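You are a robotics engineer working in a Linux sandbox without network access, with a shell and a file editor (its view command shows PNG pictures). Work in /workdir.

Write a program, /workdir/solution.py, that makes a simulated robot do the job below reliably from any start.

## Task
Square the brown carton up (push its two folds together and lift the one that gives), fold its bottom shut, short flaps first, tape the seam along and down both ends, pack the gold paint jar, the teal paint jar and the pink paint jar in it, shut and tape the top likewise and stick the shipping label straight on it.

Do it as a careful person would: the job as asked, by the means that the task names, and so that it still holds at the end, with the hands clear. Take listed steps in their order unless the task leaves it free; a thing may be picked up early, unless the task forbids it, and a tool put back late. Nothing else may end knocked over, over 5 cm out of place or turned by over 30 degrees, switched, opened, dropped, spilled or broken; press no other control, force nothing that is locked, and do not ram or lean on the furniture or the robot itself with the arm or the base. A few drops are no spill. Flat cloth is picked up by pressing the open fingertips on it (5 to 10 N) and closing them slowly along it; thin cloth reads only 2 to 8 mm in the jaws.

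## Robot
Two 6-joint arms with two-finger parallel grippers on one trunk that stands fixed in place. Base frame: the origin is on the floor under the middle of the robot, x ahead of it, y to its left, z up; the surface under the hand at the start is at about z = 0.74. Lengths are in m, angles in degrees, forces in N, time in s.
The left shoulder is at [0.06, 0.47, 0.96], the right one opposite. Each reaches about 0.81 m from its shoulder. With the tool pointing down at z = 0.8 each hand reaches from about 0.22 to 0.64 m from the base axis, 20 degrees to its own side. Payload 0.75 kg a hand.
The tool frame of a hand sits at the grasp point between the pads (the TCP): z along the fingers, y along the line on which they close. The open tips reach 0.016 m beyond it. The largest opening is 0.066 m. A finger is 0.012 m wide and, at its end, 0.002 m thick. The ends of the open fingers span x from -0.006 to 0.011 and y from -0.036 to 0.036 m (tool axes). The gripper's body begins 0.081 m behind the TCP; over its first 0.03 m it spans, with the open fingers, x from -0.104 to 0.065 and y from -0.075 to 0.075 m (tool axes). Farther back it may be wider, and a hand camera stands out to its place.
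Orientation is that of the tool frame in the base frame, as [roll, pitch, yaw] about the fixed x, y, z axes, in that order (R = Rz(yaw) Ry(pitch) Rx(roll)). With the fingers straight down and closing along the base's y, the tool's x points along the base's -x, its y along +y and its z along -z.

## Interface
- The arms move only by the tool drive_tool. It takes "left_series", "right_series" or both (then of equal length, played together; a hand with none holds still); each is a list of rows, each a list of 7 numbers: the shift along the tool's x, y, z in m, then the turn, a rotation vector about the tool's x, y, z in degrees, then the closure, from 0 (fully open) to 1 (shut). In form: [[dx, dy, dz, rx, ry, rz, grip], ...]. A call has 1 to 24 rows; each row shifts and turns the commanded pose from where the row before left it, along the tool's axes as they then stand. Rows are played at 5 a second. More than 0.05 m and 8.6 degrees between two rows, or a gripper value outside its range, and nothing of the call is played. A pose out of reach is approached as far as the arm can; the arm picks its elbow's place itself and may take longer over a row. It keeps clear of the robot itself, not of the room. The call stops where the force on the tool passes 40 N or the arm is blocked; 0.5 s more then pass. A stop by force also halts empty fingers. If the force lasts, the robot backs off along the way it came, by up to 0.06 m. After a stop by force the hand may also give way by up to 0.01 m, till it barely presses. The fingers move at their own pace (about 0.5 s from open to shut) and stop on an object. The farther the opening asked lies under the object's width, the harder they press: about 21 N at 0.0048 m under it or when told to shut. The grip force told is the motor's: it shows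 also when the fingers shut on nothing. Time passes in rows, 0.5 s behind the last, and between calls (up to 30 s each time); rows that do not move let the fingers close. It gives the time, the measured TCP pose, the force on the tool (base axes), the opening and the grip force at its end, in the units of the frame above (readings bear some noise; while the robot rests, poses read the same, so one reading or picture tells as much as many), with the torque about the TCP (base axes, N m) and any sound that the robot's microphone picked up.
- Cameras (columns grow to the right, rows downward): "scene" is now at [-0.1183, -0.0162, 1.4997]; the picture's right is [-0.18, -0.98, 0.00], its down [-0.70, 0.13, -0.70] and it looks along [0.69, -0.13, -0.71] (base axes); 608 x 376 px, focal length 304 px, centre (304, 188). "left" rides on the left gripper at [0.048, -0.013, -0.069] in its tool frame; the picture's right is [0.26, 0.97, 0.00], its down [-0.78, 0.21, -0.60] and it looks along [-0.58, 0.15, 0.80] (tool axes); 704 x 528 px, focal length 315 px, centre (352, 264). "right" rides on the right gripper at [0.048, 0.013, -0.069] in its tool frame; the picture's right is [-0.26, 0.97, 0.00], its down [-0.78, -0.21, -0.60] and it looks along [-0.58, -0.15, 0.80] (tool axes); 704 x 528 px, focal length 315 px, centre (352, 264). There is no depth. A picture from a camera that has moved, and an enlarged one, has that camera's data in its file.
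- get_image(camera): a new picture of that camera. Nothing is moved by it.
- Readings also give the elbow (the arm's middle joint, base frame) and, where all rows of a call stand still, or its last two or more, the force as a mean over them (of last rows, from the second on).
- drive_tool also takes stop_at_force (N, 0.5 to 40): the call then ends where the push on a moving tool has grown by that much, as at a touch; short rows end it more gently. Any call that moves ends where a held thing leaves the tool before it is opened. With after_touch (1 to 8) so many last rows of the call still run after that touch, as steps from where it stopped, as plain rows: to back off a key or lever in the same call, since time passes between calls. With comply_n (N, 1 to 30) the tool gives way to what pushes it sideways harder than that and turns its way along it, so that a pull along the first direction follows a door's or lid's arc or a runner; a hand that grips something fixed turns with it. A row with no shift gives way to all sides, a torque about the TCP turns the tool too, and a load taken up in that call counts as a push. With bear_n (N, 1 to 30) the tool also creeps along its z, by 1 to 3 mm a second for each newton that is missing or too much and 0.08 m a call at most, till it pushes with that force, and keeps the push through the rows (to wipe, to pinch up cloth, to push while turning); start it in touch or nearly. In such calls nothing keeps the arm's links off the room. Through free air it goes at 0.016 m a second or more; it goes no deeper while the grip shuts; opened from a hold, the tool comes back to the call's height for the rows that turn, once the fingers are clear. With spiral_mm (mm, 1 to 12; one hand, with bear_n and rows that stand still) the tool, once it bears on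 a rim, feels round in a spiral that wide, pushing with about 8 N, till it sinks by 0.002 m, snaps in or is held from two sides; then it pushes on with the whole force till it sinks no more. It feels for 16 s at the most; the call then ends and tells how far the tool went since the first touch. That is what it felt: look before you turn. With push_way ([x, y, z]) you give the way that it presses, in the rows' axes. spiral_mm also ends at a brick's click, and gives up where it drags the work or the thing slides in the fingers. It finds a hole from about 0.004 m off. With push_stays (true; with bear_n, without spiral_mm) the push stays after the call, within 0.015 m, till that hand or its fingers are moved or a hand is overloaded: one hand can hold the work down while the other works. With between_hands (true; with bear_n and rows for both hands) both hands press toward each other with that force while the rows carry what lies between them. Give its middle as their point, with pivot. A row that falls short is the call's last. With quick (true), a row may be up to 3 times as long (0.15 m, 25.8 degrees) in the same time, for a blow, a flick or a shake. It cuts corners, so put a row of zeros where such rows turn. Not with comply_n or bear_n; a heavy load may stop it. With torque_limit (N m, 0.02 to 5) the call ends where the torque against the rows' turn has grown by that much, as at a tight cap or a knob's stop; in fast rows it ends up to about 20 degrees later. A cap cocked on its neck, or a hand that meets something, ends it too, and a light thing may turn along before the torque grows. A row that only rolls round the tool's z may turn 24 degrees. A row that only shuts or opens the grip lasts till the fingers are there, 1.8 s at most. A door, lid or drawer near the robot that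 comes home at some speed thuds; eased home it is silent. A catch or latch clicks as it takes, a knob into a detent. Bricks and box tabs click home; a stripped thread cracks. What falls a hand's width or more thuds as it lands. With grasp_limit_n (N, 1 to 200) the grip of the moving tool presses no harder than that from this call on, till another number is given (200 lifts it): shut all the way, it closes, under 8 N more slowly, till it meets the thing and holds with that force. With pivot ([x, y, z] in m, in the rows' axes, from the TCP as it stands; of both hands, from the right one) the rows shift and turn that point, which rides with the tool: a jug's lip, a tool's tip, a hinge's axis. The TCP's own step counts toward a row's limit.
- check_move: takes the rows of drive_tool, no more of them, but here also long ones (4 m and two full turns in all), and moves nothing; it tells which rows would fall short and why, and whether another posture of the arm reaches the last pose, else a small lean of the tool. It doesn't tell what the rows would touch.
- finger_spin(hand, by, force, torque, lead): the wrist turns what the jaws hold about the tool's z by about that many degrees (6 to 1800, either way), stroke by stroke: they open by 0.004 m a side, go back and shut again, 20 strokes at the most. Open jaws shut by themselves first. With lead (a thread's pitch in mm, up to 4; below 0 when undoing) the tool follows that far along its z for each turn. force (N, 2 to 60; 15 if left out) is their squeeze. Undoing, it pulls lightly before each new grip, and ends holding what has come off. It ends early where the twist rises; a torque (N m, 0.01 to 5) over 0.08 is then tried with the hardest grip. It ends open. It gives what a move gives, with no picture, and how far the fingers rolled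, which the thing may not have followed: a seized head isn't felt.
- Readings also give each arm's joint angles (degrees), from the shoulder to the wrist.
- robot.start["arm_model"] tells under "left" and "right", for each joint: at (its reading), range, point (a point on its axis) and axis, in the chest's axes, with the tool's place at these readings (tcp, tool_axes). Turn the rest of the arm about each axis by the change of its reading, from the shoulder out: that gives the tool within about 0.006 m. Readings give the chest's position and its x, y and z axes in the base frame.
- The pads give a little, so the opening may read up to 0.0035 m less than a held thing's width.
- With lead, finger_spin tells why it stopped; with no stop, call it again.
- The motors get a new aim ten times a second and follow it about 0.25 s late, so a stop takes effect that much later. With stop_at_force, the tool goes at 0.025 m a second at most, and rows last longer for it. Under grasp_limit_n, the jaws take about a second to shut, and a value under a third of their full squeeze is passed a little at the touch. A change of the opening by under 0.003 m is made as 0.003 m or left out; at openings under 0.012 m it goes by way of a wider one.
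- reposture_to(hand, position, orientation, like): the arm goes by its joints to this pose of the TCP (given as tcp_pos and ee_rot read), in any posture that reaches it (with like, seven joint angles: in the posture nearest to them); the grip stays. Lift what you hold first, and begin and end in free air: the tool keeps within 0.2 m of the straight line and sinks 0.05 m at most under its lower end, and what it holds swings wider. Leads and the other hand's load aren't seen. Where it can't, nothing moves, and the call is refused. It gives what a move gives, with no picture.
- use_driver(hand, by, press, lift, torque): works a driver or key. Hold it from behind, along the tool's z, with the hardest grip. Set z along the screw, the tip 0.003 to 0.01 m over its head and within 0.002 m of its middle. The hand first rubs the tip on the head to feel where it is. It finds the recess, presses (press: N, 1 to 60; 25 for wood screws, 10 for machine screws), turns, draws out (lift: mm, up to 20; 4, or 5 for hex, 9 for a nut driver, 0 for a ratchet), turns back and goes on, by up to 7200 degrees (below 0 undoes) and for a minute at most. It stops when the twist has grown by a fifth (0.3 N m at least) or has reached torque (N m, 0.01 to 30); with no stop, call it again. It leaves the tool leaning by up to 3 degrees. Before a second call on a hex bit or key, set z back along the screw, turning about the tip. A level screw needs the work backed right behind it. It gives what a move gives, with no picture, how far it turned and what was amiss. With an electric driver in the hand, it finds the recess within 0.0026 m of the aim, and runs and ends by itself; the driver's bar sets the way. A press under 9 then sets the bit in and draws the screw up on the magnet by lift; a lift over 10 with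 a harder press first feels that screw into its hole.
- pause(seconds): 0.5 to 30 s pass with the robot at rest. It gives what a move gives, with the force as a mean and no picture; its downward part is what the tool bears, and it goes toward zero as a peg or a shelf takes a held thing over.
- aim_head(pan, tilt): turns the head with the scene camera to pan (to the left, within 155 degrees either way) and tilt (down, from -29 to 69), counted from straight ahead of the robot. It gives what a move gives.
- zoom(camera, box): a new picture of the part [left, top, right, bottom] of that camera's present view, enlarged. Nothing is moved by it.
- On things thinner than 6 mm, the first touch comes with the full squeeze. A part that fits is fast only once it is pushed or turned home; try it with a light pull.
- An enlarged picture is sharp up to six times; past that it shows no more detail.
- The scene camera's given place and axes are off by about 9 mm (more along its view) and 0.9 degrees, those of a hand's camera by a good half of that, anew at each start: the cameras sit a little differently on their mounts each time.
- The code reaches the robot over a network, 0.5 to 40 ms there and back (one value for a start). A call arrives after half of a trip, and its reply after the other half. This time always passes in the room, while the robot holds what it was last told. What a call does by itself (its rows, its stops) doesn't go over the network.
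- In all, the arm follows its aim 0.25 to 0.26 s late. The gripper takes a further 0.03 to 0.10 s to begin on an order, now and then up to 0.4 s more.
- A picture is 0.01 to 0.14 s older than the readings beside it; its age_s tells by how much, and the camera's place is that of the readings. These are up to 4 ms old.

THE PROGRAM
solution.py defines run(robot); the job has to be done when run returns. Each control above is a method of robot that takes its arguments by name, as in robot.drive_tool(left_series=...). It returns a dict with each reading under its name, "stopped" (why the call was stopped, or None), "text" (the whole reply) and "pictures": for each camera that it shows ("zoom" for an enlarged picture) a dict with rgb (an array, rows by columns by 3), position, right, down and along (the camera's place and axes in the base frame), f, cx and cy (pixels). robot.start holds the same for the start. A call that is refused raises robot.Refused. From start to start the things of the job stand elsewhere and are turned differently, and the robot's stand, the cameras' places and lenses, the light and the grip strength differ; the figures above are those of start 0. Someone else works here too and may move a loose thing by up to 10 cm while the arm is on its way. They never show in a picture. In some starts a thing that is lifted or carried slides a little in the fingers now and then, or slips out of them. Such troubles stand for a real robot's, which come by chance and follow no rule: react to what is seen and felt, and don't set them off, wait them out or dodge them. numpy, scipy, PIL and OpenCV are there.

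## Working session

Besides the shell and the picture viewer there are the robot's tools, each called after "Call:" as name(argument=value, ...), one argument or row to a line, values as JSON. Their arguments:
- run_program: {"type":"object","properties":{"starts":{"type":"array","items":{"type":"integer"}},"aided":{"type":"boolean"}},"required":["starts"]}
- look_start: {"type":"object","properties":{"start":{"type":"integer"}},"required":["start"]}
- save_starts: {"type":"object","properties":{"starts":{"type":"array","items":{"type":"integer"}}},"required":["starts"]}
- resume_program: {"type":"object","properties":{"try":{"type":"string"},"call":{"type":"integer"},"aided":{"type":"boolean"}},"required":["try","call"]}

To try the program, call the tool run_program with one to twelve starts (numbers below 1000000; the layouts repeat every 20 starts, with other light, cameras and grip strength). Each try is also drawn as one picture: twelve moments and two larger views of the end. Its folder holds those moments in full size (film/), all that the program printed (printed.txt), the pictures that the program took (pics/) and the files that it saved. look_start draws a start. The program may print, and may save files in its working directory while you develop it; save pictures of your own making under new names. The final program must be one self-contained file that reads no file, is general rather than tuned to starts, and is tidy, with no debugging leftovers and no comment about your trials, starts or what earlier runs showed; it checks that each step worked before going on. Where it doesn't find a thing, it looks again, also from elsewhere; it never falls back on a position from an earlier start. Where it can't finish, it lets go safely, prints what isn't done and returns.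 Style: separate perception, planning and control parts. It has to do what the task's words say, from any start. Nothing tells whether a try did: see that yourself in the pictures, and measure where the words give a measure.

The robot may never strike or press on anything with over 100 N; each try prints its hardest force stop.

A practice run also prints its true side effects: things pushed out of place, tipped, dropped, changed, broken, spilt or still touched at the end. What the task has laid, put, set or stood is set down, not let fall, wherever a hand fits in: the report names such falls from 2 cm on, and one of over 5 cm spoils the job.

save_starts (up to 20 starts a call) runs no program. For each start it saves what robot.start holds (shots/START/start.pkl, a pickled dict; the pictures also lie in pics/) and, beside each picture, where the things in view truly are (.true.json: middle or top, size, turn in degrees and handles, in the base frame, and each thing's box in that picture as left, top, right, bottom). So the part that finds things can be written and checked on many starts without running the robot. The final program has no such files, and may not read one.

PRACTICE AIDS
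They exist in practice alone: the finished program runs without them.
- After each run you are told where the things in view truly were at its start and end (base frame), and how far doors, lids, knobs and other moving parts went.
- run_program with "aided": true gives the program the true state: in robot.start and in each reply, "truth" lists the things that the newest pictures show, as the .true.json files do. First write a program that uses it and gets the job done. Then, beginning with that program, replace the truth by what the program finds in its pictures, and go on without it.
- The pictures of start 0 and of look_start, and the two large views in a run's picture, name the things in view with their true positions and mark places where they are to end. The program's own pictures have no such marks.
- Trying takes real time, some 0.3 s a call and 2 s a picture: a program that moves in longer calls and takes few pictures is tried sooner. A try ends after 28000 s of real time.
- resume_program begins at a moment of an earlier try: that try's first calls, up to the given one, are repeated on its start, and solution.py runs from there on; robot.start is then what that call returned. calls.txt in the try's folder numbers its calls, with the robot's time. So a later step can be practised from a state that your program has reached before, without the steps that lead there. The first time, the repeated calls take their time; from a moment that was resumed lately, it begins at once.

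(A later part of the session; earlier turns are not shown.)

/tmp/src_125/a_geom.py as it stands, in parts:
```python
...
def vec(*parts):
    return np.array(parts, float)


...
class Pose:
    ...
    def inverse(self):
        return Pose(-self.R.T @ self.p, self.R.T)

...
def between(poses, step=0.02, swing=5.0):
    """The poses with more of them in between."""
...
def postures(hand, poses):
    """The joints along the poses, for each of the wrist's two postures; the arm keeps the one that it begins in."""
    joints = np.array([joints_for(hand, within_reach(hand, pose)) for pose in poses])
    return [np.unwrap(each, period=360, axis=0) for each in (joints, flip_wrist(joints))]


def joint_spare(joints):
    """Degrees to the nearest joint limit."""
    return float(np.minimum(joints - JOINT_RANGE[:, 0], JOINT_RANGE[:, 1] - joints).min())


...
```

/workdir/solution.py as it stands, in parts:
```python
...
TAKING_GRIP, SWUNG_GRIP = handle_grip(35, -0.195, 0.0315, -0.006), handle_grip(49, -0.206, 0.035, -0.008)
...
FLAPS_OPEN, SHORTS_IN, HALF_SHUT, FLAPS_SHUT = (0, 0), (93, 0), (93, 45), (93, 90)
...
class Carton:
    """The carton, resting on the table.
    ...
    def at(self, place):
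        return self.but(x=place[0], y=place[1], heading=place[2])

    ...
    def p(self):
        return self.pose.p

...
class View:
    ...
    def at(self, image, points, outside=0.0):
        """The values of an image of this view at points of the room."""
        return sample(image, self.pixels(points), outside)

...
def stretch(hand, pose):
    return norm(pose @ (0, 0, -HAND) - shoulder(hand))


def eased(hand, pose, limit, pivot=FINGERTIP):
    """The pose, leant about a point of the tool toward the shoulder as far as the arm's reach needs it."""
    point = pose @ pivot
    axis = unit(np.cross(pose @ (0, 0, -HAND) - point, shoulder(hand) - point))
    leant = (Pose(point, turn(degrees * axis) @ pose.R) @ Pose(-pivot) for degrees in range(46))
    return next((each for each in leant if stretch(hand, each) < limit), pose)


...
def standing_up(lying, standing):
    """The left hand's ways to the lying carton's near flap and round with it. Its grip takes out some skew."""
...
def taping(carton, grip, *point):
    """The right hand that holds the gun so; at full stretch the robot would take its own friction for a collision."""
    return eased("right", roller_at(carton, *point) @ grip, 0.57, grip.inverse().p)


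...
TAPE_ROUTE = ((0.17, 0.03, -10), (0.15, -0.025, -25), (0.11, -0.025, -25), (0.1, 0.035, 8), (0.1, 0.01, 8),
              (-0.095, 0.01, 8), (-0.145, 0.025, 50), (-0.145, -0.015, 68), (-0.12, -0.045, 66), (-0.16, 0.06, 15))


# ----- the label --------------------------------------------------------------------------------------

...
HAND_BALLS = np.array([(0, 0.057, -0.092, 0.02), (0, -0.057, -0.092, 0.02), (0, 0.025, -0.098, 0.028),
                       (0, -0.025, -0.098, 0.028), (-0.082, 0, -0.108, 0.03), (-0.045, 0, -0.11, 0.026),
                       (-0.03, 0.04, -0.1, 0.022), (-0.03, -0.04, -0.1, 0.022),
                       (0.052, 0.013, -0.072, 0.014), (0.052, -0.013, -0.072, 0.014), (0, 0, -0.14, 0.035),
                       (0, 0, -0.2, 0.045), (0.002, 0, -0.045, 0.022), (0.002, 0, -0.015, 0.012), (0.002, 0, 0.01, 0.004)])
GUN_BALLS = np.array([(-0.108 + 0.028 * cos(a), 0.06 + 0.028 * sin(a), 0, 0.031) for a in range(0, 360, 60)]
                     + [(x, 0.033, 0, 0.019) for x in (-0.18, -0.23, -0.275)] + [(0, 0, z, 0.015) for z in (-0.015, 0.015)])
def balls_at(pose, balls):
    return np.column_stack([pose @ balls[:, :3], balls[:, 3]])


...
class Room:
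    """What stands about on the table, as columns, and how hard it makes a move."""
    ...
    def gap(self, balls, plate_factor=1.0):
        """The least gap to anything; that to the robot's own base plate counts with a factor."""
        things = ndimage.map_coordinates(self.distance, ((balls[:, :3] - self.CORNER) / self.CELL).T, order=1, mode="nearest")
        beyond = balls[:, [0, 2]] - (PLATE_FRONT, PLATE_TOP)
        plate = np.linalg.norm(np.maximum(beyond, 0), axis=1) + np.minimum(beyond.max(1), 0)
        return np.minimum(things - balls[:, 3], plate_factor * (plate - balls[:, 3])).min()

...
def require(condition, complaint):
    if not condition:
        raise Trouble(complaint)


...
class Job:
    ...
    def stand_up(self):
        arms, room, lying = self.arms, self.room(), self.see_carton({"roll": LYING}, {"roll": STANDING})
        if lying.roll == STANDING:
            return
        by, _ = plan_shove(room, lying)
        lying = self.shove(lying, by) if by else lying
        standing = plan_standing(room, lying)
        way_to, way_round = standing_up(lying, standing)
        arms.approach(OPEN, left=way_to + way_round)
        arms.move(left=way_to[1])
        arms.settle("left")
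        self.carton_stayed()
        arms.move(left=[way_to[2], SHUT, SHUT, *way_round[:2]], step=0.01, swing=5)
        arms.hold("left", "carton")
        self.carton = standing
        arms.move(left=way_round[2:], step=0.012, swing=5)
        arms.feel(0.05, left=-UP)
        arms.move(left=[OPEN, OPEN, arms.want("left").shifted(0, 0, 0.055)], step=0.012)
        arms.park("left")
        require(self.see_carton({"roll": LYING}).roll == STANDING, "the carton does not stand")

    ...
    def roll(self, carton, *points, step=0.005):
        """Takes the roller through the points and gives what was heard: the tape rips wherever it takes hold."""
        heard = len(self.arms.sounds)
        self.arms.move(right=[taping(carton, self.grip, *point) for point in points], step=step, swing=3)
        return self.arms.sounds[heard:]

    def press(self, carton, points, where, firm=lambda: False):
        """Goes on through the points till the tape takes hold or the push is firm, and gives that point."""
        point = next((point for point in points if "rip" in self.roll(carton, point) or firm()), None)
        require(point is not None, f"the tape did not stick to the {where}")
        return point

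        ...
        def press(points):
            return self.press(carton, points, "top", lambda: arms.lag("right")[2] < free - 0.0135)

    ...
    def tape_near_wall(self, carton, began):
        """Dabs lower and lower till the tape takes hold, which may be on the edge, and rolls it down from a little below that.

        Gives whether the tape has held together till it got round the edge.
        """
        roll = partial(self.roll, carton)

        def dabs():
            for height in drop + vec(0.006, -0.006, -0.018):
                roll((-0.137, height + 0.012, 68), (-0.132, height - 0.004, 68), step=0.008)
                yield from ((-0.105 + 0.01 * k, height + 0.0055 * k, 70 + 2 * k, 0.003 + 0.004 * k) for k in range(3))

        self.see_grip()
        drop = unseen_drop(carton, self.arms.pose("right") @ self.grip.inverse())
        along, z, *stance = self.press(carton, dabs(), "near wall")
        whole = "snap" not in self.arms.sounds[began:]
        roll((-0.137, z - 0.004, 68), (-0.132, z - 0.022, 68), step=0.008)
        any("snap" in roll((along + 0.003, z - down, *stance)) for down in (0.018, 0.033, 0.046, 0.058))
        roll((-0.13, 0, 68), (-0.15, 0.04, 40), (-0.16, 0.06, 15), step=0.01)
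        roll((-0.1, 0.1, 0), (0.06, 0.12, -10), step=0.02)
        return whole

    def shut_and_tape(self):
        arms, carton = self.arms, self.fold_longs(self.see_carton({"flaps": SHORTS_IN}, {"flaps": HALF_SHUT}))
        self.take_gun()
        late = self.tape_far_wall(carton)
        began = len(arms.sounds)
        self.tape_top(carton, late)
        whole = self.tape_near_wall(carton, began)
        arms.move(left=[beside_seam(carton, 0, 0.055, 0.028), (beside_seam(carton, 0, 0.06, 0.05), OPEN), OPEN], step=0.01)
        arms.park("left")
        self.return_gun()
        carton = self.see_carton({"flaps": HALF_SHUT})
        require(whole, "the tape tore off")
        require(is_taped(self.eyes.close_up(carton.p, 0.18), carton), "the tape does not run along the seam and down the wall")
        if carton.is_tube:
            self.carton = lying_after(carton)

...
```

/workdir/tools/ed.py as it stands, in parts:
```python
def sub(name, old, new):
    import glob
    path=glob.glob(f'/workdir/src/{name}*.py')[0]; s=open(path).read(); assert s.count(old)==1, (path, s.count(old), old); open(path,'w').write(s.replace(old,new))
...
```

View /tmp/m177.png

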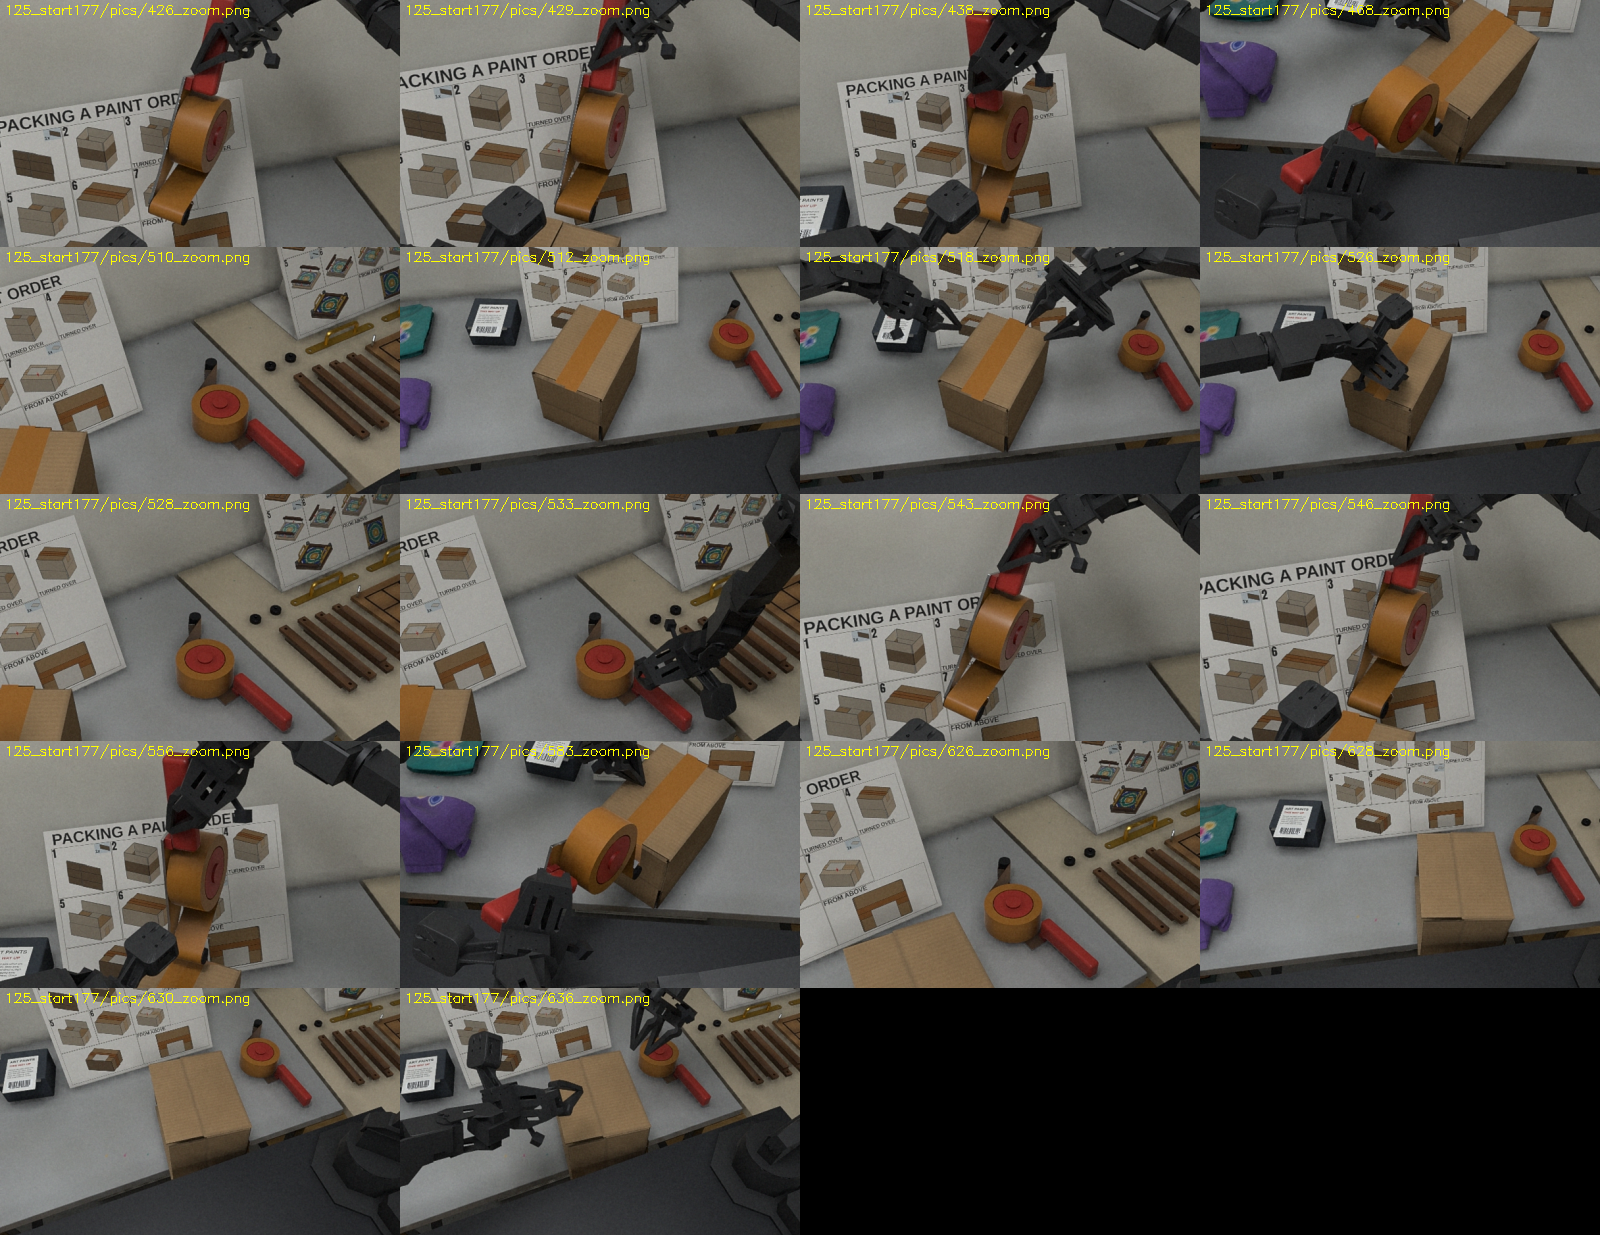

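```bash
cd /workdir; cat > /tmp/e.py <<'E'
exec(open('tools/ed.py').read())
sub('f_','''        way_to, way_round = standing_up(lying, standing)
''','''        way_to, way_round = ([eased("left", pose, 0.6) for pose in way] for way in standing_up(lying, standing))
''')
sub('f_','''        """Dabs lower and lower till the tape takes hold, which may be on the edge, and rolls it down from a little below that.

        Gives whether the tape has held together till it got round the edge.
        """''','''        """Dabs lower, then higher, till the tape takes hold, which may be on the edge, and rolls it down from a little below that.

        Gives whether the tape got round the edge in one piece and stuck.
        """''')
sub('f_','''            for height in drop + vec(0.006, -0.006, -0.018):
                roll((-0.137, height + 0.012, 68), (-0.132, height - 0.004, 68), step=0.008)
                yield from ((-0.105 + 0.01 * k, height + 0.0055 * k, 70 + 2 * k, 0.003 + 0.004 * k) for k in range(3))
''','''            for height, lean in vec(drop, 68) + NEAR_WALL_DABS:
                roll((-0.137, height + 0.012, lean), (-0.132, height - 0.004, lean), step=0.008)
                yield from ((-0.105 + 0.01 * k, height + 0.0055 * k, lean + 2 + 2 * k, 0.003 + 0.004 * k) for k in range(3))
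''')
sub('f_','''        along, z, *stance = self.press(carton, dabs(), "near wall")
        whole = "snap" not in self.arms.sounds[began:]
        roll((-0.137, z - 0.004, 68), (-0.132, z - 0.022, 68), step=0.008)
        any("snap" in roll((along + 0.003, z - down, *stance)) for down in (0.018, 0.033, 0.046, 0.058))
''','''        stuck = next((point for point in dabs() if "rip" in roll(point)), None)
        whole = stuck is not None and "snap" not in self.arms.sounds[began:]
        if stuck is not None:
            along, z, *stance = stuck
            roll((-0.137, z - 0.004, 68), (-0.132, z - 0.022, 68), step=0.008)
            any("snap" in roll((along + 0.003, z - down, *stance)) for down in (0.018, 0.033, 0.046, 0.058))
''')
sub('f_','''require(whole, "the tape tore off")''','''require(whole, "the tape did not get round the near edge")''')
sub('d_','''              (-0.095, 0.01, 8), (-0.145, 0.025, 50), (-0.145, -0.015, 68), (-0.12, -0.045, 66), (-0.16, 0.06, 15))
''','''              (-0.095, 0.01, 8), (-0.145, 0.025, 50), (-0.145, -0.015, 68), (-0.12, -0.045, 66), (-0.16, 0.06, 15))
# The roller's height and the gun's further lean for each round of dabs at the near wall.
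NEAR_WALL_DABS = np.array([(0.006, 0), (-0.006, 0), (-0.018, 0), (0.018, 5), (0.03, 5), (0.006, 10)])
''')
E
python3 /tmp/e.py; tools/b.sh final; grep -n "def vec" -A3 src/a_geom.py
cat > /tmp/t2.py <<'E'
import sys; sys.path.insert(0,'/workdir')
from solution import *
c=Carton(0.385,-0.11,52,flaps=FLAPS_SHUT)
for c in (c,c.at((0.37,-0.08,45)),c.at((0.40,-0.14,58))):
  for h,l in vec(0,68)+NEAR_WALL_DABS:
    way=[taping(c,SWUNG_GRIP,*p) for p in TAPE_ROUTE[:7]+((-0.137,h+0.012,l),(-0.085,h+0.011,l+6,0.011))]
    o=postures('right',between(way)); print(h,l,[round(joint_spare(j),1) for j in o],round(stretch('right',way[-1]),3),way[-1].p.round(3), round(Room([],0.2).gap(np.vstack([balls_at(way[-1],HAND_BALLS),balls_at(way[-1]@SWUNG_GRIP.inverse(),GUN_BALLS)])),3))
E
python3 /tmp/t2.py
grep -h -B3 "heard:.*snap" runs/1[01]*/log.txt | grep -o "roller\[[-0-9 ]*\] lean-\?[0-9]*\|heard.*" | grep -B1 snap | grep roller | awk '{printf "%s ", $0"; "}' | sed 's/roller//g' | cut -c1-3000
```

```text
18:def vec(*parts):
19-    return np.array(parts, float)
20-
21-
0.006 68.0 [25.6, -82.5] 0.546 [0.184 0.076 1.018] 0.133
-0.006 68.0 [23.4, -82.5] 0.544 [0.184 0.076 1.006] 0.121
-0.018 68.0 [22.9, -82.5] 0.542 [0.184 0.076 0.994] 0.109
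0.018 73.0 [23.7, -85.7] 0.551 [0.178 0.081 1.014] 0.121
0.03 73.0 [25.1, -85.8] 0.553 [0.178 0.081 1.026] 0.133
0.006 78.0 [19.2, -88.7] 0.551 [0.174 0.084 0.984] 0.085
0.006 68.0 [21.5, -83.9] 0.568 [0.173 0.104 1.022] 0.135
-0.006 68.0 [20.9, -83.8] 0.566 [0.173 0.104 1.011] 0.124
-0.018 68.0 [20.3, -83.6] 0.565 [0.173 0.104 1.   ] 0.113
0.018 73.0 [19.7, -87.3] 0.568 [0.165 0.107 1.017] 0.123
0.03 73.0 [21.9, -87.8] 0.564 [0.162 0.104 1.028] 0.134
0.006 78.0 [16.8, -90.2] 0.564 [0.158 0.108 0.988] 0.088
0.006 68.0 [35.8, -84.8] 0.476 [0.18  0.024 1.018] 0.133
-0.006 68.0 [35.8, -85.0] 0.474 [0.18  0.024 1.006] 0.121
-0.018 68.0 [35.8, -85.2] 0.472 [0.18  0.024 0.994] 0.109
0.018 73.0 [35.8, -87.6] 0.48 [0.174 0.028 1.014] 0.121
0.03 73.0 [35.8, -87.4] 0.482 [0.174 0.028 1.026] 0.133
0.006 78.0 [33.2, -90.5] 0.479 [0.169 0.031 0.984] 0.085
[-158 -9 65] lean14;  [-176 -7 35] lean19;  [-127 -14 -55] lean64;  [-176 -9 42] lean17;  [-126 -8 -26] lean64;  [-126 -10 -58] lean63;  [-174 -8 42] lean16;  [-126 -9 -25] lean64;  [-125 -10 -55] lean64;  [-176 -7 45] lean16;  [-163 1 48] lean20;  [-174 1 42] lean22;  [-126 -4 -56] lean67;  [-192 -2 42] lean21;  [99 0 13] lean8;  [-39 -36 32] lean48;  [-171 -1 32] lean22;  [-178 -7 45] lean17;  [-125 -9 -59] lean63;  [-181 -7 47] lean16;  [-168 -5 39] lean21;  [128 -7 -49] lean-19;  [128 -8 -28] lean-19;  [-124 -8 -54] lean66;  [-166 -9 45] lean21;  [-169 -8 46] lean21;  [127 -10 -51] lean-18;  [127 -9 -30] lean-18;  [127 -7 -55] lean-18;  [99 3 14] lean11;  [95 -4 13] lean7;  [-194 -2 29] lean15;  [-166 3 44] lean22;  [-171 4 38] lean21;  [-166 -8 37] lean18;  [128 -5 -58] lean-14;  [127 -3 -59] lean-13;  [128 -6 -44] lean-13;  [-169 -7 38] lean17;  [-180 3 29] lean20;  [-125 1 -54] lean64;  [-175 -2 41] lean17;  [-124 7 -26] lean63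;  [-163 6 53] lean12;  [-170 -6 45] lean16;  [-125 -4 -51] lean65;  [-161 -9 52] lean21;  [-172 -5 36] lean18;  [127 -6 -49] lean-18;  [128 -7 -35] lean-17;  [-124 -4 -57] lean64;  [-170 -6 41] lean19;  [-171 2 37] lean20;  [-125 -5 -49] lean64;  [-167 -7 46] lean18;  [-178 -3 30] lean17;  [-126 -4 -47] lean62;  [-182 -8 41] lean12;  [-173 -4 40] lean18;  [-126 -6 -58] lean62;  [-178 -4 44] lean15;  [-197 1 24] lean14;  [-125 -4 -63] lean59;  [-188 -4 40] lean10;  [-171 0 45] lean15;  [128 -5 -56] lean-15;  [126 -5 -41] lean-15;  [-90 -1 13] lean12;  [-143 -2 40] lean44;  [-126 -11 -49] lean67;  [-166 -6 39] lean23;  [128 -3 -52] lean-16;  [126 -6 -38] lean-16;  [-125 -8 -48] lean68;  [-167 -2 39] lean23;  [-129 9 21] lean44;  [-25 -19 14] lean7;  [-168 -12 41] lean19;  [-166 7 45] lean22;  [-125 -6 -56] lean65;  [-165 -9 45] lean23;  [-169 -1 39] lean22;  [-125 -3 -48] lean65;  [-169 -4 47] lean20;  [-179 5 39] lean13;  [126 -5 -34] lean-19;  [-125 -5 -54] lean65;  [-171 -2 38] lean18;  [-180 3 34] lean19;  [-126 8 -55] lean63;  [-174 4 40] lean17;  [-166 0 49] lean21;  [52 -5 127] lean-11;  [-160 -1 53] lean22;  [-181 0 28] lean17;  [128 -6 -55] lean-15;  [126 -5 -59] lean-14;  [125 -7 -43] lean-15;  [-127 -8 -51] lean60;  [-185 -1 34] lean14;  [-176 8 41] lean19;  [-124 1 -50] lean64;  [-174 0 51] lean16;  [-174 2 31] lean19;  [125 -6 -49] lean-20;  [127 -9 -53] lean-17;  [127 -8 -56] lean-16;  [128 -7 -42] lean-15;  [-125 3 -57] lean61;  [-182 0 38] lean14;  [-176 -15 36] lean14;  [-126 -2 -57] lean65;  [-177 -7 31] lean19;  [-175 -2 43] lean21;  [-125 8 -53] lean65;  [-175 0 47] lean21;  [-165 -5 48] lean22;  [126 1 -49] lean-19;  [127 1 -34] lean-18;  [-124 -6 -52] lean67;  [-166 -8 47] lean21;  [-175 5 37] lean18;  [-125 10 -56] lean63;  [-176 4 43] lean15;  [-188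 1 33] lean15;  [-125 10 -50] lean61;  [-182 2 46] lean13;  [-169 4 43] lean18;  [-125 -4 -59] lean64;  [-164 -3 46] lean20;  [-173 4 32] lean20;  [-124 -4 -46] lean65;  [-173 0 42] lean16;  [-125 -2 -37] lean62;  [-179 -3 39] lean10;  [-125 -5 -37] 
```

```bash
cd /workdir; cp solution.py /tmp/final_126.py; rm -rf /tmp/src_126; cp -r src /tmp/src_126; python3 -m pyflakes solution.py 2>&1 | head
```

```text
python3.13: No module named pyflakes
```

Call:
run_program(
  starts=[186,187,188,189,190,191,192,193,194,195,196,197],
)

```text
start 186: the program ran to its end; ended at 1498 s after 812 calls; force stops 0; side effects: none; picture: runs/126_start186/film.png
truly, at the start (base frame, m): brown carton middle [0.368, -0.191, 0.742], turned -72.0 degrees; gold paint jar middle [0.335, -0.01, 0.772], turned -80.0 degrees; brown carton inside top [0.328, -0.204, 0.818], turned -72.0 degrees; teal paint jar middle [0.349, 0.176, 0.772], turned 82.0 degrees; pink paint jar middle [0.419, 0.08, 0.772], turned -131.0 degrees; shipping label middle [0.548, 0.093, 0.815], turned -92.0 degrees; brown carton back wall middle [0.415, -0.333, 0.751], turned to 178.0 degrees (shut 90.0, open 0.0); brown carton left wall middle [0.357, -0.158, 0.748], turned to 2.0 degrees (shut 90.0, open 0.0); purple t-shirt middle [0.399, 0.303, 0.761], its own corners (two of the hem, then the upper outer ends) [[0.356, 0.295, 0.745], [0.342, 0.322, 0.742], [0.385, 0.258, 0.741], [0.342, 0.376, 0.741]], the middle of its top edge [0.438, 0.292, 0.746], 27% lying open; brown carton front top flap middle [0.45, -0.164, 0.742], turned to 0.0 degrees (shut 90.0, open 0.0); brown carton back top flap middle [0.497, -0.306, 0.751], turned to 0.0 degrees (shut 90.0, open 0.0); brown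 carton left top flap middle [0.435, -0.132, 0.748], turned to 0.0 degrees (shut 90.0, open 0.0); label feeder middle [0.574, 0.092, 0.777], turned -92.0 degrees; brown carton front bottom flap middle [0.286, -0.218, 0.742], turned to 0.0 degrees (shut 90.0, open 0.0); brown carton back bottom flap middle [0.333, -0.36, 0.751], turned to 0.0 degrees (shut 90.0, open 0.0); brown carton left bottom flap middle [0.278, -0.184, 0.748], turned to 0.0 degrees (shut 90.0, open 0.0)
truly, at the end (base frame, m): brown carton middle [0.429, -0.043, 0.79], turned -37.0 degrees; gold paint jar middle [0.411, -0.064, 0.776], turned 24.0 degrees; brown carton inside top [0.382, -0.104, 0.748], turned -37.0 degrees; teal paint jar middle [0.35, -0.142, 0.775], turned 127.0 degrees; pink paint jar middle [0.386, -0.11, 0.775], turned -118.0 degrees; shipping label middle [0.403, -0.08, 0.84], turned -127.0 degrees
truly, parts that move: brown carton back wall turns from 90 (shut) to 0 (open) degrees: 178 at the start, 45.1 to 178 on the way, 91.4 at the end; brown carton left wall turns from 90 (shut) to 0 (open) degrees: 2 at the start, 2 to 134.8 on the way, 88.6 at the end; brown carton front top flap turns from 90 (shut) to 0 (open) degrees: 0 at the start, -1.5 to 90.4 on the way, 90.4 at the end; brown carton back top flap turns from 90 (shut) to 0 (open) degrees: 0 at the start, -2.3 to 90.4 on the way, 89.7 at the end; brown carton left top flap turns from 90 (shut) to 0 (open) degrees: 0 at the start, -7.5 to 172 on the way, 91.9 at the end; brown carton front bottom flap turns from 90 (shut) to 0 (open) degrees: 0 at the start, -1.1 to 90.8 on the way, 89.9 at the end; brown carton back bottom flap turns from 90 (shut) to 0 (open) degrees: 0 at the start, -1.5 to 91 on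 the way, 89.9 at the end; brown carton left bottom flap turns from 90 (shut) to 0 (open) degrees: 0 at the start, -9.9 to 172 on the way, 98.1 at the end
Trying to square the carton: the carton is not square.
Trying to shut and tape the bottom: the tape did not stick to the far wall.
Trying to shut and tape the bottom: the tape did not stick to the far wall.
The carton is packed, taped and labelled.

start 187: the program ran to its end; ended at 1228 s after 674 calls; force stops 0; side effects: none; picture: runs/126_start187/film.png
truly, at the start (base frame, m): brown carton middle [0.383, -0.165, 0.742], turned -100.0 degrees; gold paint jar middle [0.291, 0.005, 0.772], turned 151.0 degrees; brown carton inside top [0.341, -0.157, 0.818], turned -100.0 degrees; teal paint jar middle [0.441, 0.114, 0.772], turned -15.0 degrees; pink paint jar middle [0.451, 0.014, 0.772], turned -36.0 degrees; shipping label middle [0.567, 0.008, 0.815], turned -98.0 degrees; purple t-shirt middle [0.349, 0.253, 0.761], its own corners (two of the hem, then the upper outer ends) [[0.306, 0.245, 0.745], [0.292, 0.272, 0.742], [0.335, 0.208, 0.741], [0.292, 0.326, 0.741]], the middle of its top edge [0.388, 0.242, 0.746], 27% lying open; brown carton left bottom flap middle [0.308, -0.115, 0.748], turned to 0.0 degrees (shut 90.0, open 0.0); brown carton front bottom flap middle [0.298, -0.149, 0.742], turned to 0.0 degrees (shut 90.0, open 0.0); brown carton left wall middle [0.389, -0.13, 0.748], turned to 2.0 degrees (shut 90.0, open 0.0); brown carton back bottom flap middle [0.271, -0.297, 0.751], turned to 0.0 degrees (shut 90.0, open 0.0); label feeder middle [0.593, 0.004, 0.777], turned -98.0 degrees; brown carton back wall middle [0.356, -0.312, 0.751], turned to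 178.0 degrees (shut 90.0, open 0.0); brown carton left top flap middle [0.47, -0.145, 0.748], turned to 0.0 degrees (shut 90.0, open 0.0); brown carton front top flap middle [0.468, -0.18, 0.742], turned to 0.0 degrees (shut 90.0, open 0.0); folded teal t-shirt middle [0.6, 0.271, 0.77], turned -89.0 degrees
truly, at the end (base frame, m): brown carton middle [0.411, -0.055, 0.79], turned -37.0 degrees; gold paint jar middle [0.393, -0.078, 0.776], turned -77.0 degrees; teal paint jar middle [0.334, -0.157, 0.775], turned 45.0 degrees; pink paint jar middle [0.367, -0.122, 0.775], turned 32.0 degrees; shipping label middle [0.378, -0.089, 0.841], turned -125.0 degrees
truly, parts that move: brown carton left bottom flap turns from 90 (shut) to 0 (open) degrees: 0 at the start, -9.8 to 172 on the way, 97.8 at the end; brown carton front bottom flap turns from 90 (shut) to 0 (open) degrees: 0 at the start, 0 to 90.8 on the way, 89.9 at the end; brown carton left wall turns from 90 (shut) to 0 (open) degrees: 2 at the start, 2 to 133.4 on the way, 89.2 at the end; brown carton back bottom flap turns from 90 (shut) to 0 (open) degrees: 0 at the start, 0 to 91 on the way, 89.9 at the end; brown carton back wall turns from 90 (shut) to 0 (open) degrees: 178 at the start, 46.6 to 178 on the way, 90.8 at the end; brown carton left top flap turns from 90 (shut) to 0 (open) degrees: 0 at the start, -7.8 to 172 on the way, 93 at the end; brown carton front top flap turns from 90 (shut) to 0 (open) degrees: 0 at the start, -1.2 to 90.5 on the way, 90.5 at the end; light switch rocker turns from -7 (shut) to 7 (open) degrees: 7 at the start, 7 to 7 on the way, 7 at the end
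Trying to pack the gold jar: the jar was moved.
The carton is packed, taped and labelled.

start 188: the program ran to its end; ended at 1825 s after 991 calls; force stops 0; side effects: none; picture: runs/126_start188/film.png
truly, at the start (base frame, m): brown carton middle [0.424, -0.06, 0.742], turned -99.0 degrees; gold paint jar middle [0.356, 0.224, 0.772], turned 163.0 degrees; brown carton inside top [0.383, -0.053, 0.818], turned -99.0 degrees; teal paint jar middle [0.45, 0.155, 0.772], turned -125.0 degrees; pink paint jar middle [0.459, 0.326, 0.772], turned -110.0 degrees; shipping label middle [0.59, 0.205, 0.815], turned -54.0 degrees; brown carton left bottom flap middle [0.348, -0.012, 0.748], turned to 0.0 degrees (shut 90.0, open 0.0); brown carton front bottom flap middle [0.339, -0.046, 0.742], turned to 0.0 degrees (shut 90.0, open 0.0); brown carton left wall middle [0.43, -0.025, 0.748], turned to 2.0 degrees (shut 90.0, open 0.0); brown carton left top flap middle [0.511, -0.039, 0.748], turned to 0.0 degrees (shut 90.0, open 0.0); brown carton back bottom flap middle [0.315, -0.194, 0.751], turned to 0.0 degrees (shut 90.0, open 0.0); brown carton front top flap middle [0.509, -0.074, 0.742], turned to 0.0 degrees (shut 90.0, open 0.0); brown carton back wall middle [0.4, -0.208, 0.751], turned to 178.0 degrees (shut 90.0, open 0.0); brown carton back top flap middle [0.485, -0.222, 0.751], turned to 0.0 degrees (shut 90.0, open 0.0); purple t-shirt middle [0.399, 0.453, 0.761], its own corners (two of the hem, then the upper outer ends) [[0.356, 0.445, 0.745], [0.342, 0.472, 0.742], [0.385, 0.408, 0.741], [0.342, 0.526, 0.741]], the middle of its top edge [0.438, 0.442, 0.746], 27% lying open; label feeder middle [0.611, 0.22, 0.777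], turned -54.0 degrees
truly, at the end (base frame, m): brown carton middle [0.421, -0.056, 0.79], turned -35.0 degrees; gold paint jar middle [0.403, -0.079, 0.776], turned -101.0 degrees; teal paint jar middle [0.346, -0.16, 0.775], turned -54.0 degrees; pink paint jar middle [0.385, -0.127, 0.775], turned -53.0 degrees; shipping label middle [0.397, -0.095, 0.84], turned -125.0 degrees
truly, parts that move: brown carton left bottom flap turns from 90 (shut) to 0 (open) degrees: 0 at the start, -9.3 to 172 on the way, 98.3 at the end; brown carton front bottom flap turns from 90 (shut) to 0 (open) degrees: 0 at the start, -1.5 to 91.1 on the way, 89.9 at the end; brown carton left wall turns from 90 (shut) to 0 (open) degrees: 2 at the start, 2 to 135 on the way, 89.8 at the end; brown carton left top flap turns from 90 (shut) to 0 (open) degrees: 0 at the start, -8.3 to 172 on the way, 93.1 at the end; brown carton back bottom flap turns from 90 (shut) to 0 (open) degrees: 0 at the start, -1.5 to 91.1 on the way, 89.9 at the end; brown carton front top flap turns from 90 (shut) to 0 (open) degrees: 0 at the start, -0.4 to 90.9 on the way, 90.5 at the end; brown carton back wall turns from 90 (shut) to 0 (open) degrees: 178 at the start, 45 to 178 on the way, 90.2 at the end; brown carton back top flap turns from 90 (shut) to 0 (open) degrees: 0 at the start, -0.7 to 91.1 on the way, 89.8 at the end
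Trying to square the carton: the carton is not square.
Trying to fold the bottom's short flaps: the carton was moved.
Trying to shut and tape the bottom: the tape did not get round the near edge.
Trying to shut and tape the top: the tape did not get round the near edge.
Trying to shut and tape the top: the tape did not get round the near edge.
The carton is packed, taped and labelled.

start 189: the program ran to its end; ended at 1213 s after 663 calls; force stops 0; side effects: none; picture: runs/126_start189/film.png
truly, at the start (base frame, m): brown carton middle [0.398, -0.108, 0.742], turned -103.0 degrees; gold paint jar middle [0.366, 0.097, 0.772], turned -163.0 degrees; brown carton inside top [0.357, -0.099, 0.818], turned -103.0 degrees; teal paint jar middle [0.286, 0.204, 0.772], turned -113.0 degrees; pink paint jar middle [0.41, 0.192, 0.772], turned -80.0 degrees; shipping label middle [0.55, 0.098, 0.815], turned -63.0 degrees; brown carton left bottom flap middle [0.326, -0.056, 0.748], turned to 0.0 degrees (shut 90.0, open 0.0); brown carton front bottom flap middle [0.314, -0.089, 0.742], turned to 0.0 degrees (shut 90.0, open 0.0); brown carton left wall middle [0.406, -0.074, 0.748], turned to 2.0 degrees (shut 90.0, open 0.0); brown carton back bottom flap middle [0.281, -0.236, 0.751], turned to 0.0 degrees (shut 90.0, open 0.0); purple t-shirt middle [0.349, 0.353, 0.761], its own corners (two of the hem, then the upper outer ends) [[0.306, 0.345, 0.745], [0.292, 0.372, 0.742], [0.335, 0.308, 0.741], [0.292, 0.427, 0.741]], the middle of its top edge [0.388, 0.342, 0.746], 27% lying open; brown carton back wall middle [0.366, -0.255, 0.751], turned to 178.0 degrees (shut 90.0, open 0.0); brown carton left top flap middle [0.486,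 -0.092, 0.748], turned to 0.0 degrees (shut 90.0, open 0.0); brown carton front top flap middle [0.483, -0.127, 0.742], turned to 0.0 degrees (shut 90.0, open 0.0); brown carton back top flap middle [0.45, -0.273, 0.751], turned to 0.0 degrees (shut 90.0, open 0.0); label feeder middle [0.573, 0.11, 0.777], turned -63.0 degrees
truly, at the end (base frame, m): brown carton middle [0.405, -0.071, 0.79], turned -39.0 degrees; gold paint jar middle [0.385, -0.094, 0.775], turned -28.0 degrees; teal paint jar middle [0.321, -0.168, 0.775], turned -35.0 degrees; pink paint jar middle [0.357, -0.133, 0.775], turned -18.0 degrees; shipping label middle [0.386, -0.101, 0.84], turned -132.0 degrees
truly, parts that move: brown carton left bottom flap turns from 90 (shut) to 0 (open) degrees: 0 at the start, -9.9 to 171.7 on the way, 98.2 at the end; brown carton front bottom flap turns from 90 (shut) to 0 (open) degrees: 0 at the start, -0.8 to 91.2 on the way, 90 at the end; brown carton left wall turns from 90 (shut) to 0 (open) degrees: 2 at the start, 2 to 131.8 on the way, 89.7 at the end; brown carton back bottom flap turns from 90 (shut) to 0 (open) degrees: 0 at the start, -0.6 to 91.2 on the way, 90 at the end; brown carton back wall turns from 90 (shut) to 0 (open) degrees: 178 at the start, 48.2 to 178 on the way, 90.3 at the end; brown carton left top flap turns from 90 (shut) to 0 (open) degrees: 0 at the start, -9.3 to 172 on the way, 91.6 at the end; brown carton front top flap turns from 90 (shut) to 0 (open) degrees: 0 at the start, -0.6 to 90.5 on the way, 90.4 at the end; brown carton back top flap turns from 90 (shut) to 0 (open) degrees: 0 at the start, -0.5 to 90.4 on the way, 89.7 at the end
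The carton is packed, taped and labelled.

start 190: the program ran to its end; ended at 1215 s after 638 calls; force stops 0; side effects: none; picture: runs/126_start190/film.png
truly, at the start (base frame, m): brown carton middle [0.402, 0.021, 0.742], turned -88.0 degrees; gold paint jar middle [0.402, 0.213, 0.772], turned -104.0 degrees; brown carton inside top [0.36, 0.02, 0.818], turned -88.0 degrees; teal paint jar middle [0.441, 0.288, 0.772], turned -21.0 degrees; pink paint jar middle [0.544, 0.166, 0.772], turned 41.0 degrees; shipping label middle [0.601, 0.278, 0.815], turned -87.0 degrees; brown carton back bottom flap middle [0.32, -0.131, 0.751], turned to 0.0 degrees (shut 90.0, open 0.0); brown carton back wall middle [0.406, -0.129, 0.751], turned to 178.0 degrees (shut 90.0, open 0.0); brown carton front bottom flap middle [0.316, 0.019, 0.742], turned to 0.0 degrees (shut 90.0, open 0.0); brown carton left bottom flap middle [0.319, 0.054, 0.748], turned to 0.0 degrees (shut 90.0, open 0.0); brown carton left wall middle [0.401, 0.056, 0.748], turned to 2.0 degrees (shut 90.0, open 0.0); brown carton back top flap middle [0.492, -0.127, 0.751], turned to 0.0 degrees (shut 90.0, open 0.0); brown carton front top flap middle [0.488, 0.023, 0.742], turned to 0.0 degrees (shut 90.0, open 0.0); brown carton left top flap middle [0.484, 0.058, 0.748], turned to 0.0 degrees (shut 90.0, open 0.0); purple t-shirt middle [0.449, 0.453, 0.761], its own corners (two of the hem, then the upper outer ends) [[0.406, 0.445, 0.745], [0.392, 0.472, 0.742], [0.435, 0.408, 0.741], [0.392, 0.526, 0.741]], the middle of its top edge [0.488, 0.442, 0.746], 27% lying open; carton leaflet middle [0.744, -0.025, 0.873], turned -89.0 degrees
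truly, at the end (base frame, m): brown carton middle [0.425, -0.047, 0.79], turned -36.0 degrees; gold paint jar middle [0.413, -0.071, 0.775], turned 41.0 degrees; teal paint jar middle [0.352, -0.152, 0.775], turned 26.0 degrees; pink paint jar middle [0.385, -0.118, 0.776], turned 107.0 degrees; shipping label middle [0.392, -0.084, 0.84], turned -126.0 degrees
truly, parts that move: brown carton back bottom flap turns from 90 (shut) to 0 (open) degrees: 0 at the start, -1.5 to 91 on the way, 90 at the end; brown carton back wall turns from 90 (shut) to 0 (open) degrees: 178 at the start, 49.8 to 178 on the way, 90.5 at the end; brown carton front bottom flap turns from 90 (shut) to 0 (open) degrees: 0 at the start, -1.5 to 91 on the way, 90 at the end; brown carton left bottom flap turns from 90 (shut) to 0 (open) degrees: 0 at the start, -10.5 to 172 on the way, 98.7 at the end; brown carton left wall turns from 90 (shut) to 0 (open) degrees: 2 at the start, 2 to 130.2 on the way, 89.5 at the end; brown carton back top flap turns from 90 (shut) to 0 (open) degrees: 0 at the start, -2.4 to 90.5 on the way, 89.9 at the end; brown carton front top flap turns from 90 (shut) to 0 (open) degrees: 0 at the start, -0.6 to 90.6 on the way, 90.5 at the end; brown carton left top flap turns from 90 (shut) to 0 (open) degrees: 0 at the start, -10 to 172 on the way, 93.7 at the end
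Trying to square the carton: the carton is not square.
Trying to fold the bottom's short flaps: the carton was moved.
The carton is packed, taped and labelled.

start 191: the program ran to its end; ended at 1266 s after 699 calls; force stops 0; side effects: none; picture: runs/126_start191/film.png
truly, at the start (base frame, m): gold paint jar middle [0.506, 0.213, 0.772], turned 55.0 degrees; brown carton inside top [0.436, -0.075, 0.818], turned -90.0 degrees; teal paint jar middle [0.361, 0.187, 0.772], turned 16.0 degrees; pink paint jar middle [0.463, 0.09, 0.772], turned -39.0 degrees; shipping label middle [0.62, 0.18, 0.815], turned -90.0 degrees; brown carton left bottom flap middle [0.396, -0.04, 0.748], turned to 0.0 degrees (shut 90.0, open 0.0); brown carton front bottom flap middle [0.392, -0.075, 0.742], turned to 0.0 degrees (shut 90.0, open 0.0); brown carton back bottom flap middle [0.392, -0.225, 0.751], turned to 0.0 degrees (shut 90.0, open 0.0); brown carton left wall middle [0.478, -0.04, 0.748], turned to 2.0 degrees (shut 90.0, open 0.0); brown carton back wall middle [0.478, -0.225, 0.751], turned to 178.0 degrees (shut 90.0, open 0.0); brown carton left top flap middle [0.56, -0.04, 0.748], turned to 0.0 degrees (shut 90.0, open 0.0); brown carton front top flap middle [0.564, -0.075, 0.742], turned to 0.0 degrees (shut 90.0, open 0.0); brown carton back top flap middle [0.564, -0.225, 0.751], turned to 0.0 degrees (shut 90.0, open 0.0)
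truly, at the end (base frame, m): brown carton middle [0.437, -0.033, 0.79], turned -36.0 degrees; gold paint jar middle [0.417, -0.051, 0.776], turned 63.0 degrees; teal paint jar middle [0.354, -0.13, 0.775], turned 90.0 degrees; pink paint jar middle [0.39, -0.099, 0.775], turned 30.0 degrees; shipping label middle [0.4, -0.067, 0.84], turned -126.0 degrees
truly, parts that move: brown carton left bottom flap turns from 90 (shut) to 0 (open) degrees: 0 at the start, -8.1 to 172 on the way, 98.1 at the end; brown carton front bottom flap turns from 90 (shut) to 0 (open) degrees: 0 at the start, 0 to 90.4 on the way, 89.9 at the end; brown carton back bottom flap turns from 90 (shut) to 0 (open) degrees: 0 at the start, 0 to 90.6 on the way, 89.9 at the end; brown carton left wall turns from 90 (shut) to 0 (open) degrees: 2 at the start, 2 to 132.6 on the way, 92.2 at the end; brown carton back wall turns from 90 (shut) to 0 (open) degrees: 178 at the start, 47.4 to 178 on the way, 87.8 at the end; brown carton left top flap turns from 90 (shut) to 0 (open) degrees: 0 at the start, -7.3 to 168.2 on the way, 99.2 at the end; brown carton front top flap turns from 90 (shut) to 0 (open) degrees: 0 at the start, -2 to 90.6 on the way, 90.6 at the end; brown carton back top flap turns from 90 (shut) to 0 (open) degrees: 0 at the start, 0 to 90.3 on the way, 89.6 at the end
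Trying to move the teal jar aside: the jar was moved.
Trying to stand the carton up: the carton is not in the hand.
Trying to fold the bottom's short flaps: the carton was moved.
The carton is packed, taped and labelled.

start 192: the program ran to its end; ended at 1205 s after 658 calls; force stops 0; side effects: none; picture: runs/126_start192/film.png
truly, at the start (base frame, m): brown carton middle [0.304, -0.021, 0.742], turned -69.0 degrees; gold paint jar middle [0.311, 0.158, 0.772], turned 25.0 degrees; brown carton inside top [0.265, -0.036, 0.818], turned -69.0 degrees; teal paint jar middle [0.426, 0.141, 0.772], turned -95.0 degrees; pink paint jar middle [0.306, 0.26, 0.772], turned 46.0 degrees; shipping label middle [0.577, 0.158, 0.815], turned -72.0 degrees; brown carton left wall middle [0.292, 0.012, 0.748], turned to 2.0 degrees (shut 90.0, open 0.0); brown carton left top flap middle [0.369, 0.041, 0.748], turned to 0.0 degrees (shut 90.0, open 0.0); brown carton front top flap middle [0.385, 0.009, 0.742], turned to 0.0 degrees (shut 90.0, open 0.0); brown carton back wall middle [0.357, -0.161, 0.751], turned to 178.0 degrees (shut 90.0, open 0.0); brown carton back top flap middle [0.438, -0.131, 0.751], turned to 0.0 degrees (shut 90.0, open 0.0); brown carton left bottom flap middle [0.214, -0.017, 0.748], turned to 0.0 degrees (shut 90.0, open 0.0); brown carton front bottom flap middle [0.223, -0.052, 0.742], turned to 0.0 degrees (shut 90.0, open 0.0); brown carton back bottom flap middle [0.276, -0.192, 0.751], turned to 0.0 degrees (shut 90.0, open 0.0); purple t-shirt middle [0.349, 0.403, 0.761], its own corners (two of the hem, then the upper outer ends) [[0.306, 0.395, 0.745], [0.292, 0.422, 0.742], [0.335, 0.358, 0.741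], [0.292, 0.476, 0.741]], the middle of its top edge [0.388, 0.392, 0.746], 27% lying open; carton leaflet middle [0.647, -0.15, 0.873], turned -90.0 degrees
truly, at the end (base frame, m): brown carton middle [0.404, -0.062, 0.79], turned -38.0 degrees; gold paint jar middle [0.387, -0.081, 0.775], turned 168.0 degrees; teal paint jar middle [0.322, -0.16, 0.776], turned -34.0 degrees; pink paint jar middle [0.362, -0.128, 0.775], turned 116.0 degrees; shipping label middle [0.373, -0.095, 0.839], turned -127.0 degrees
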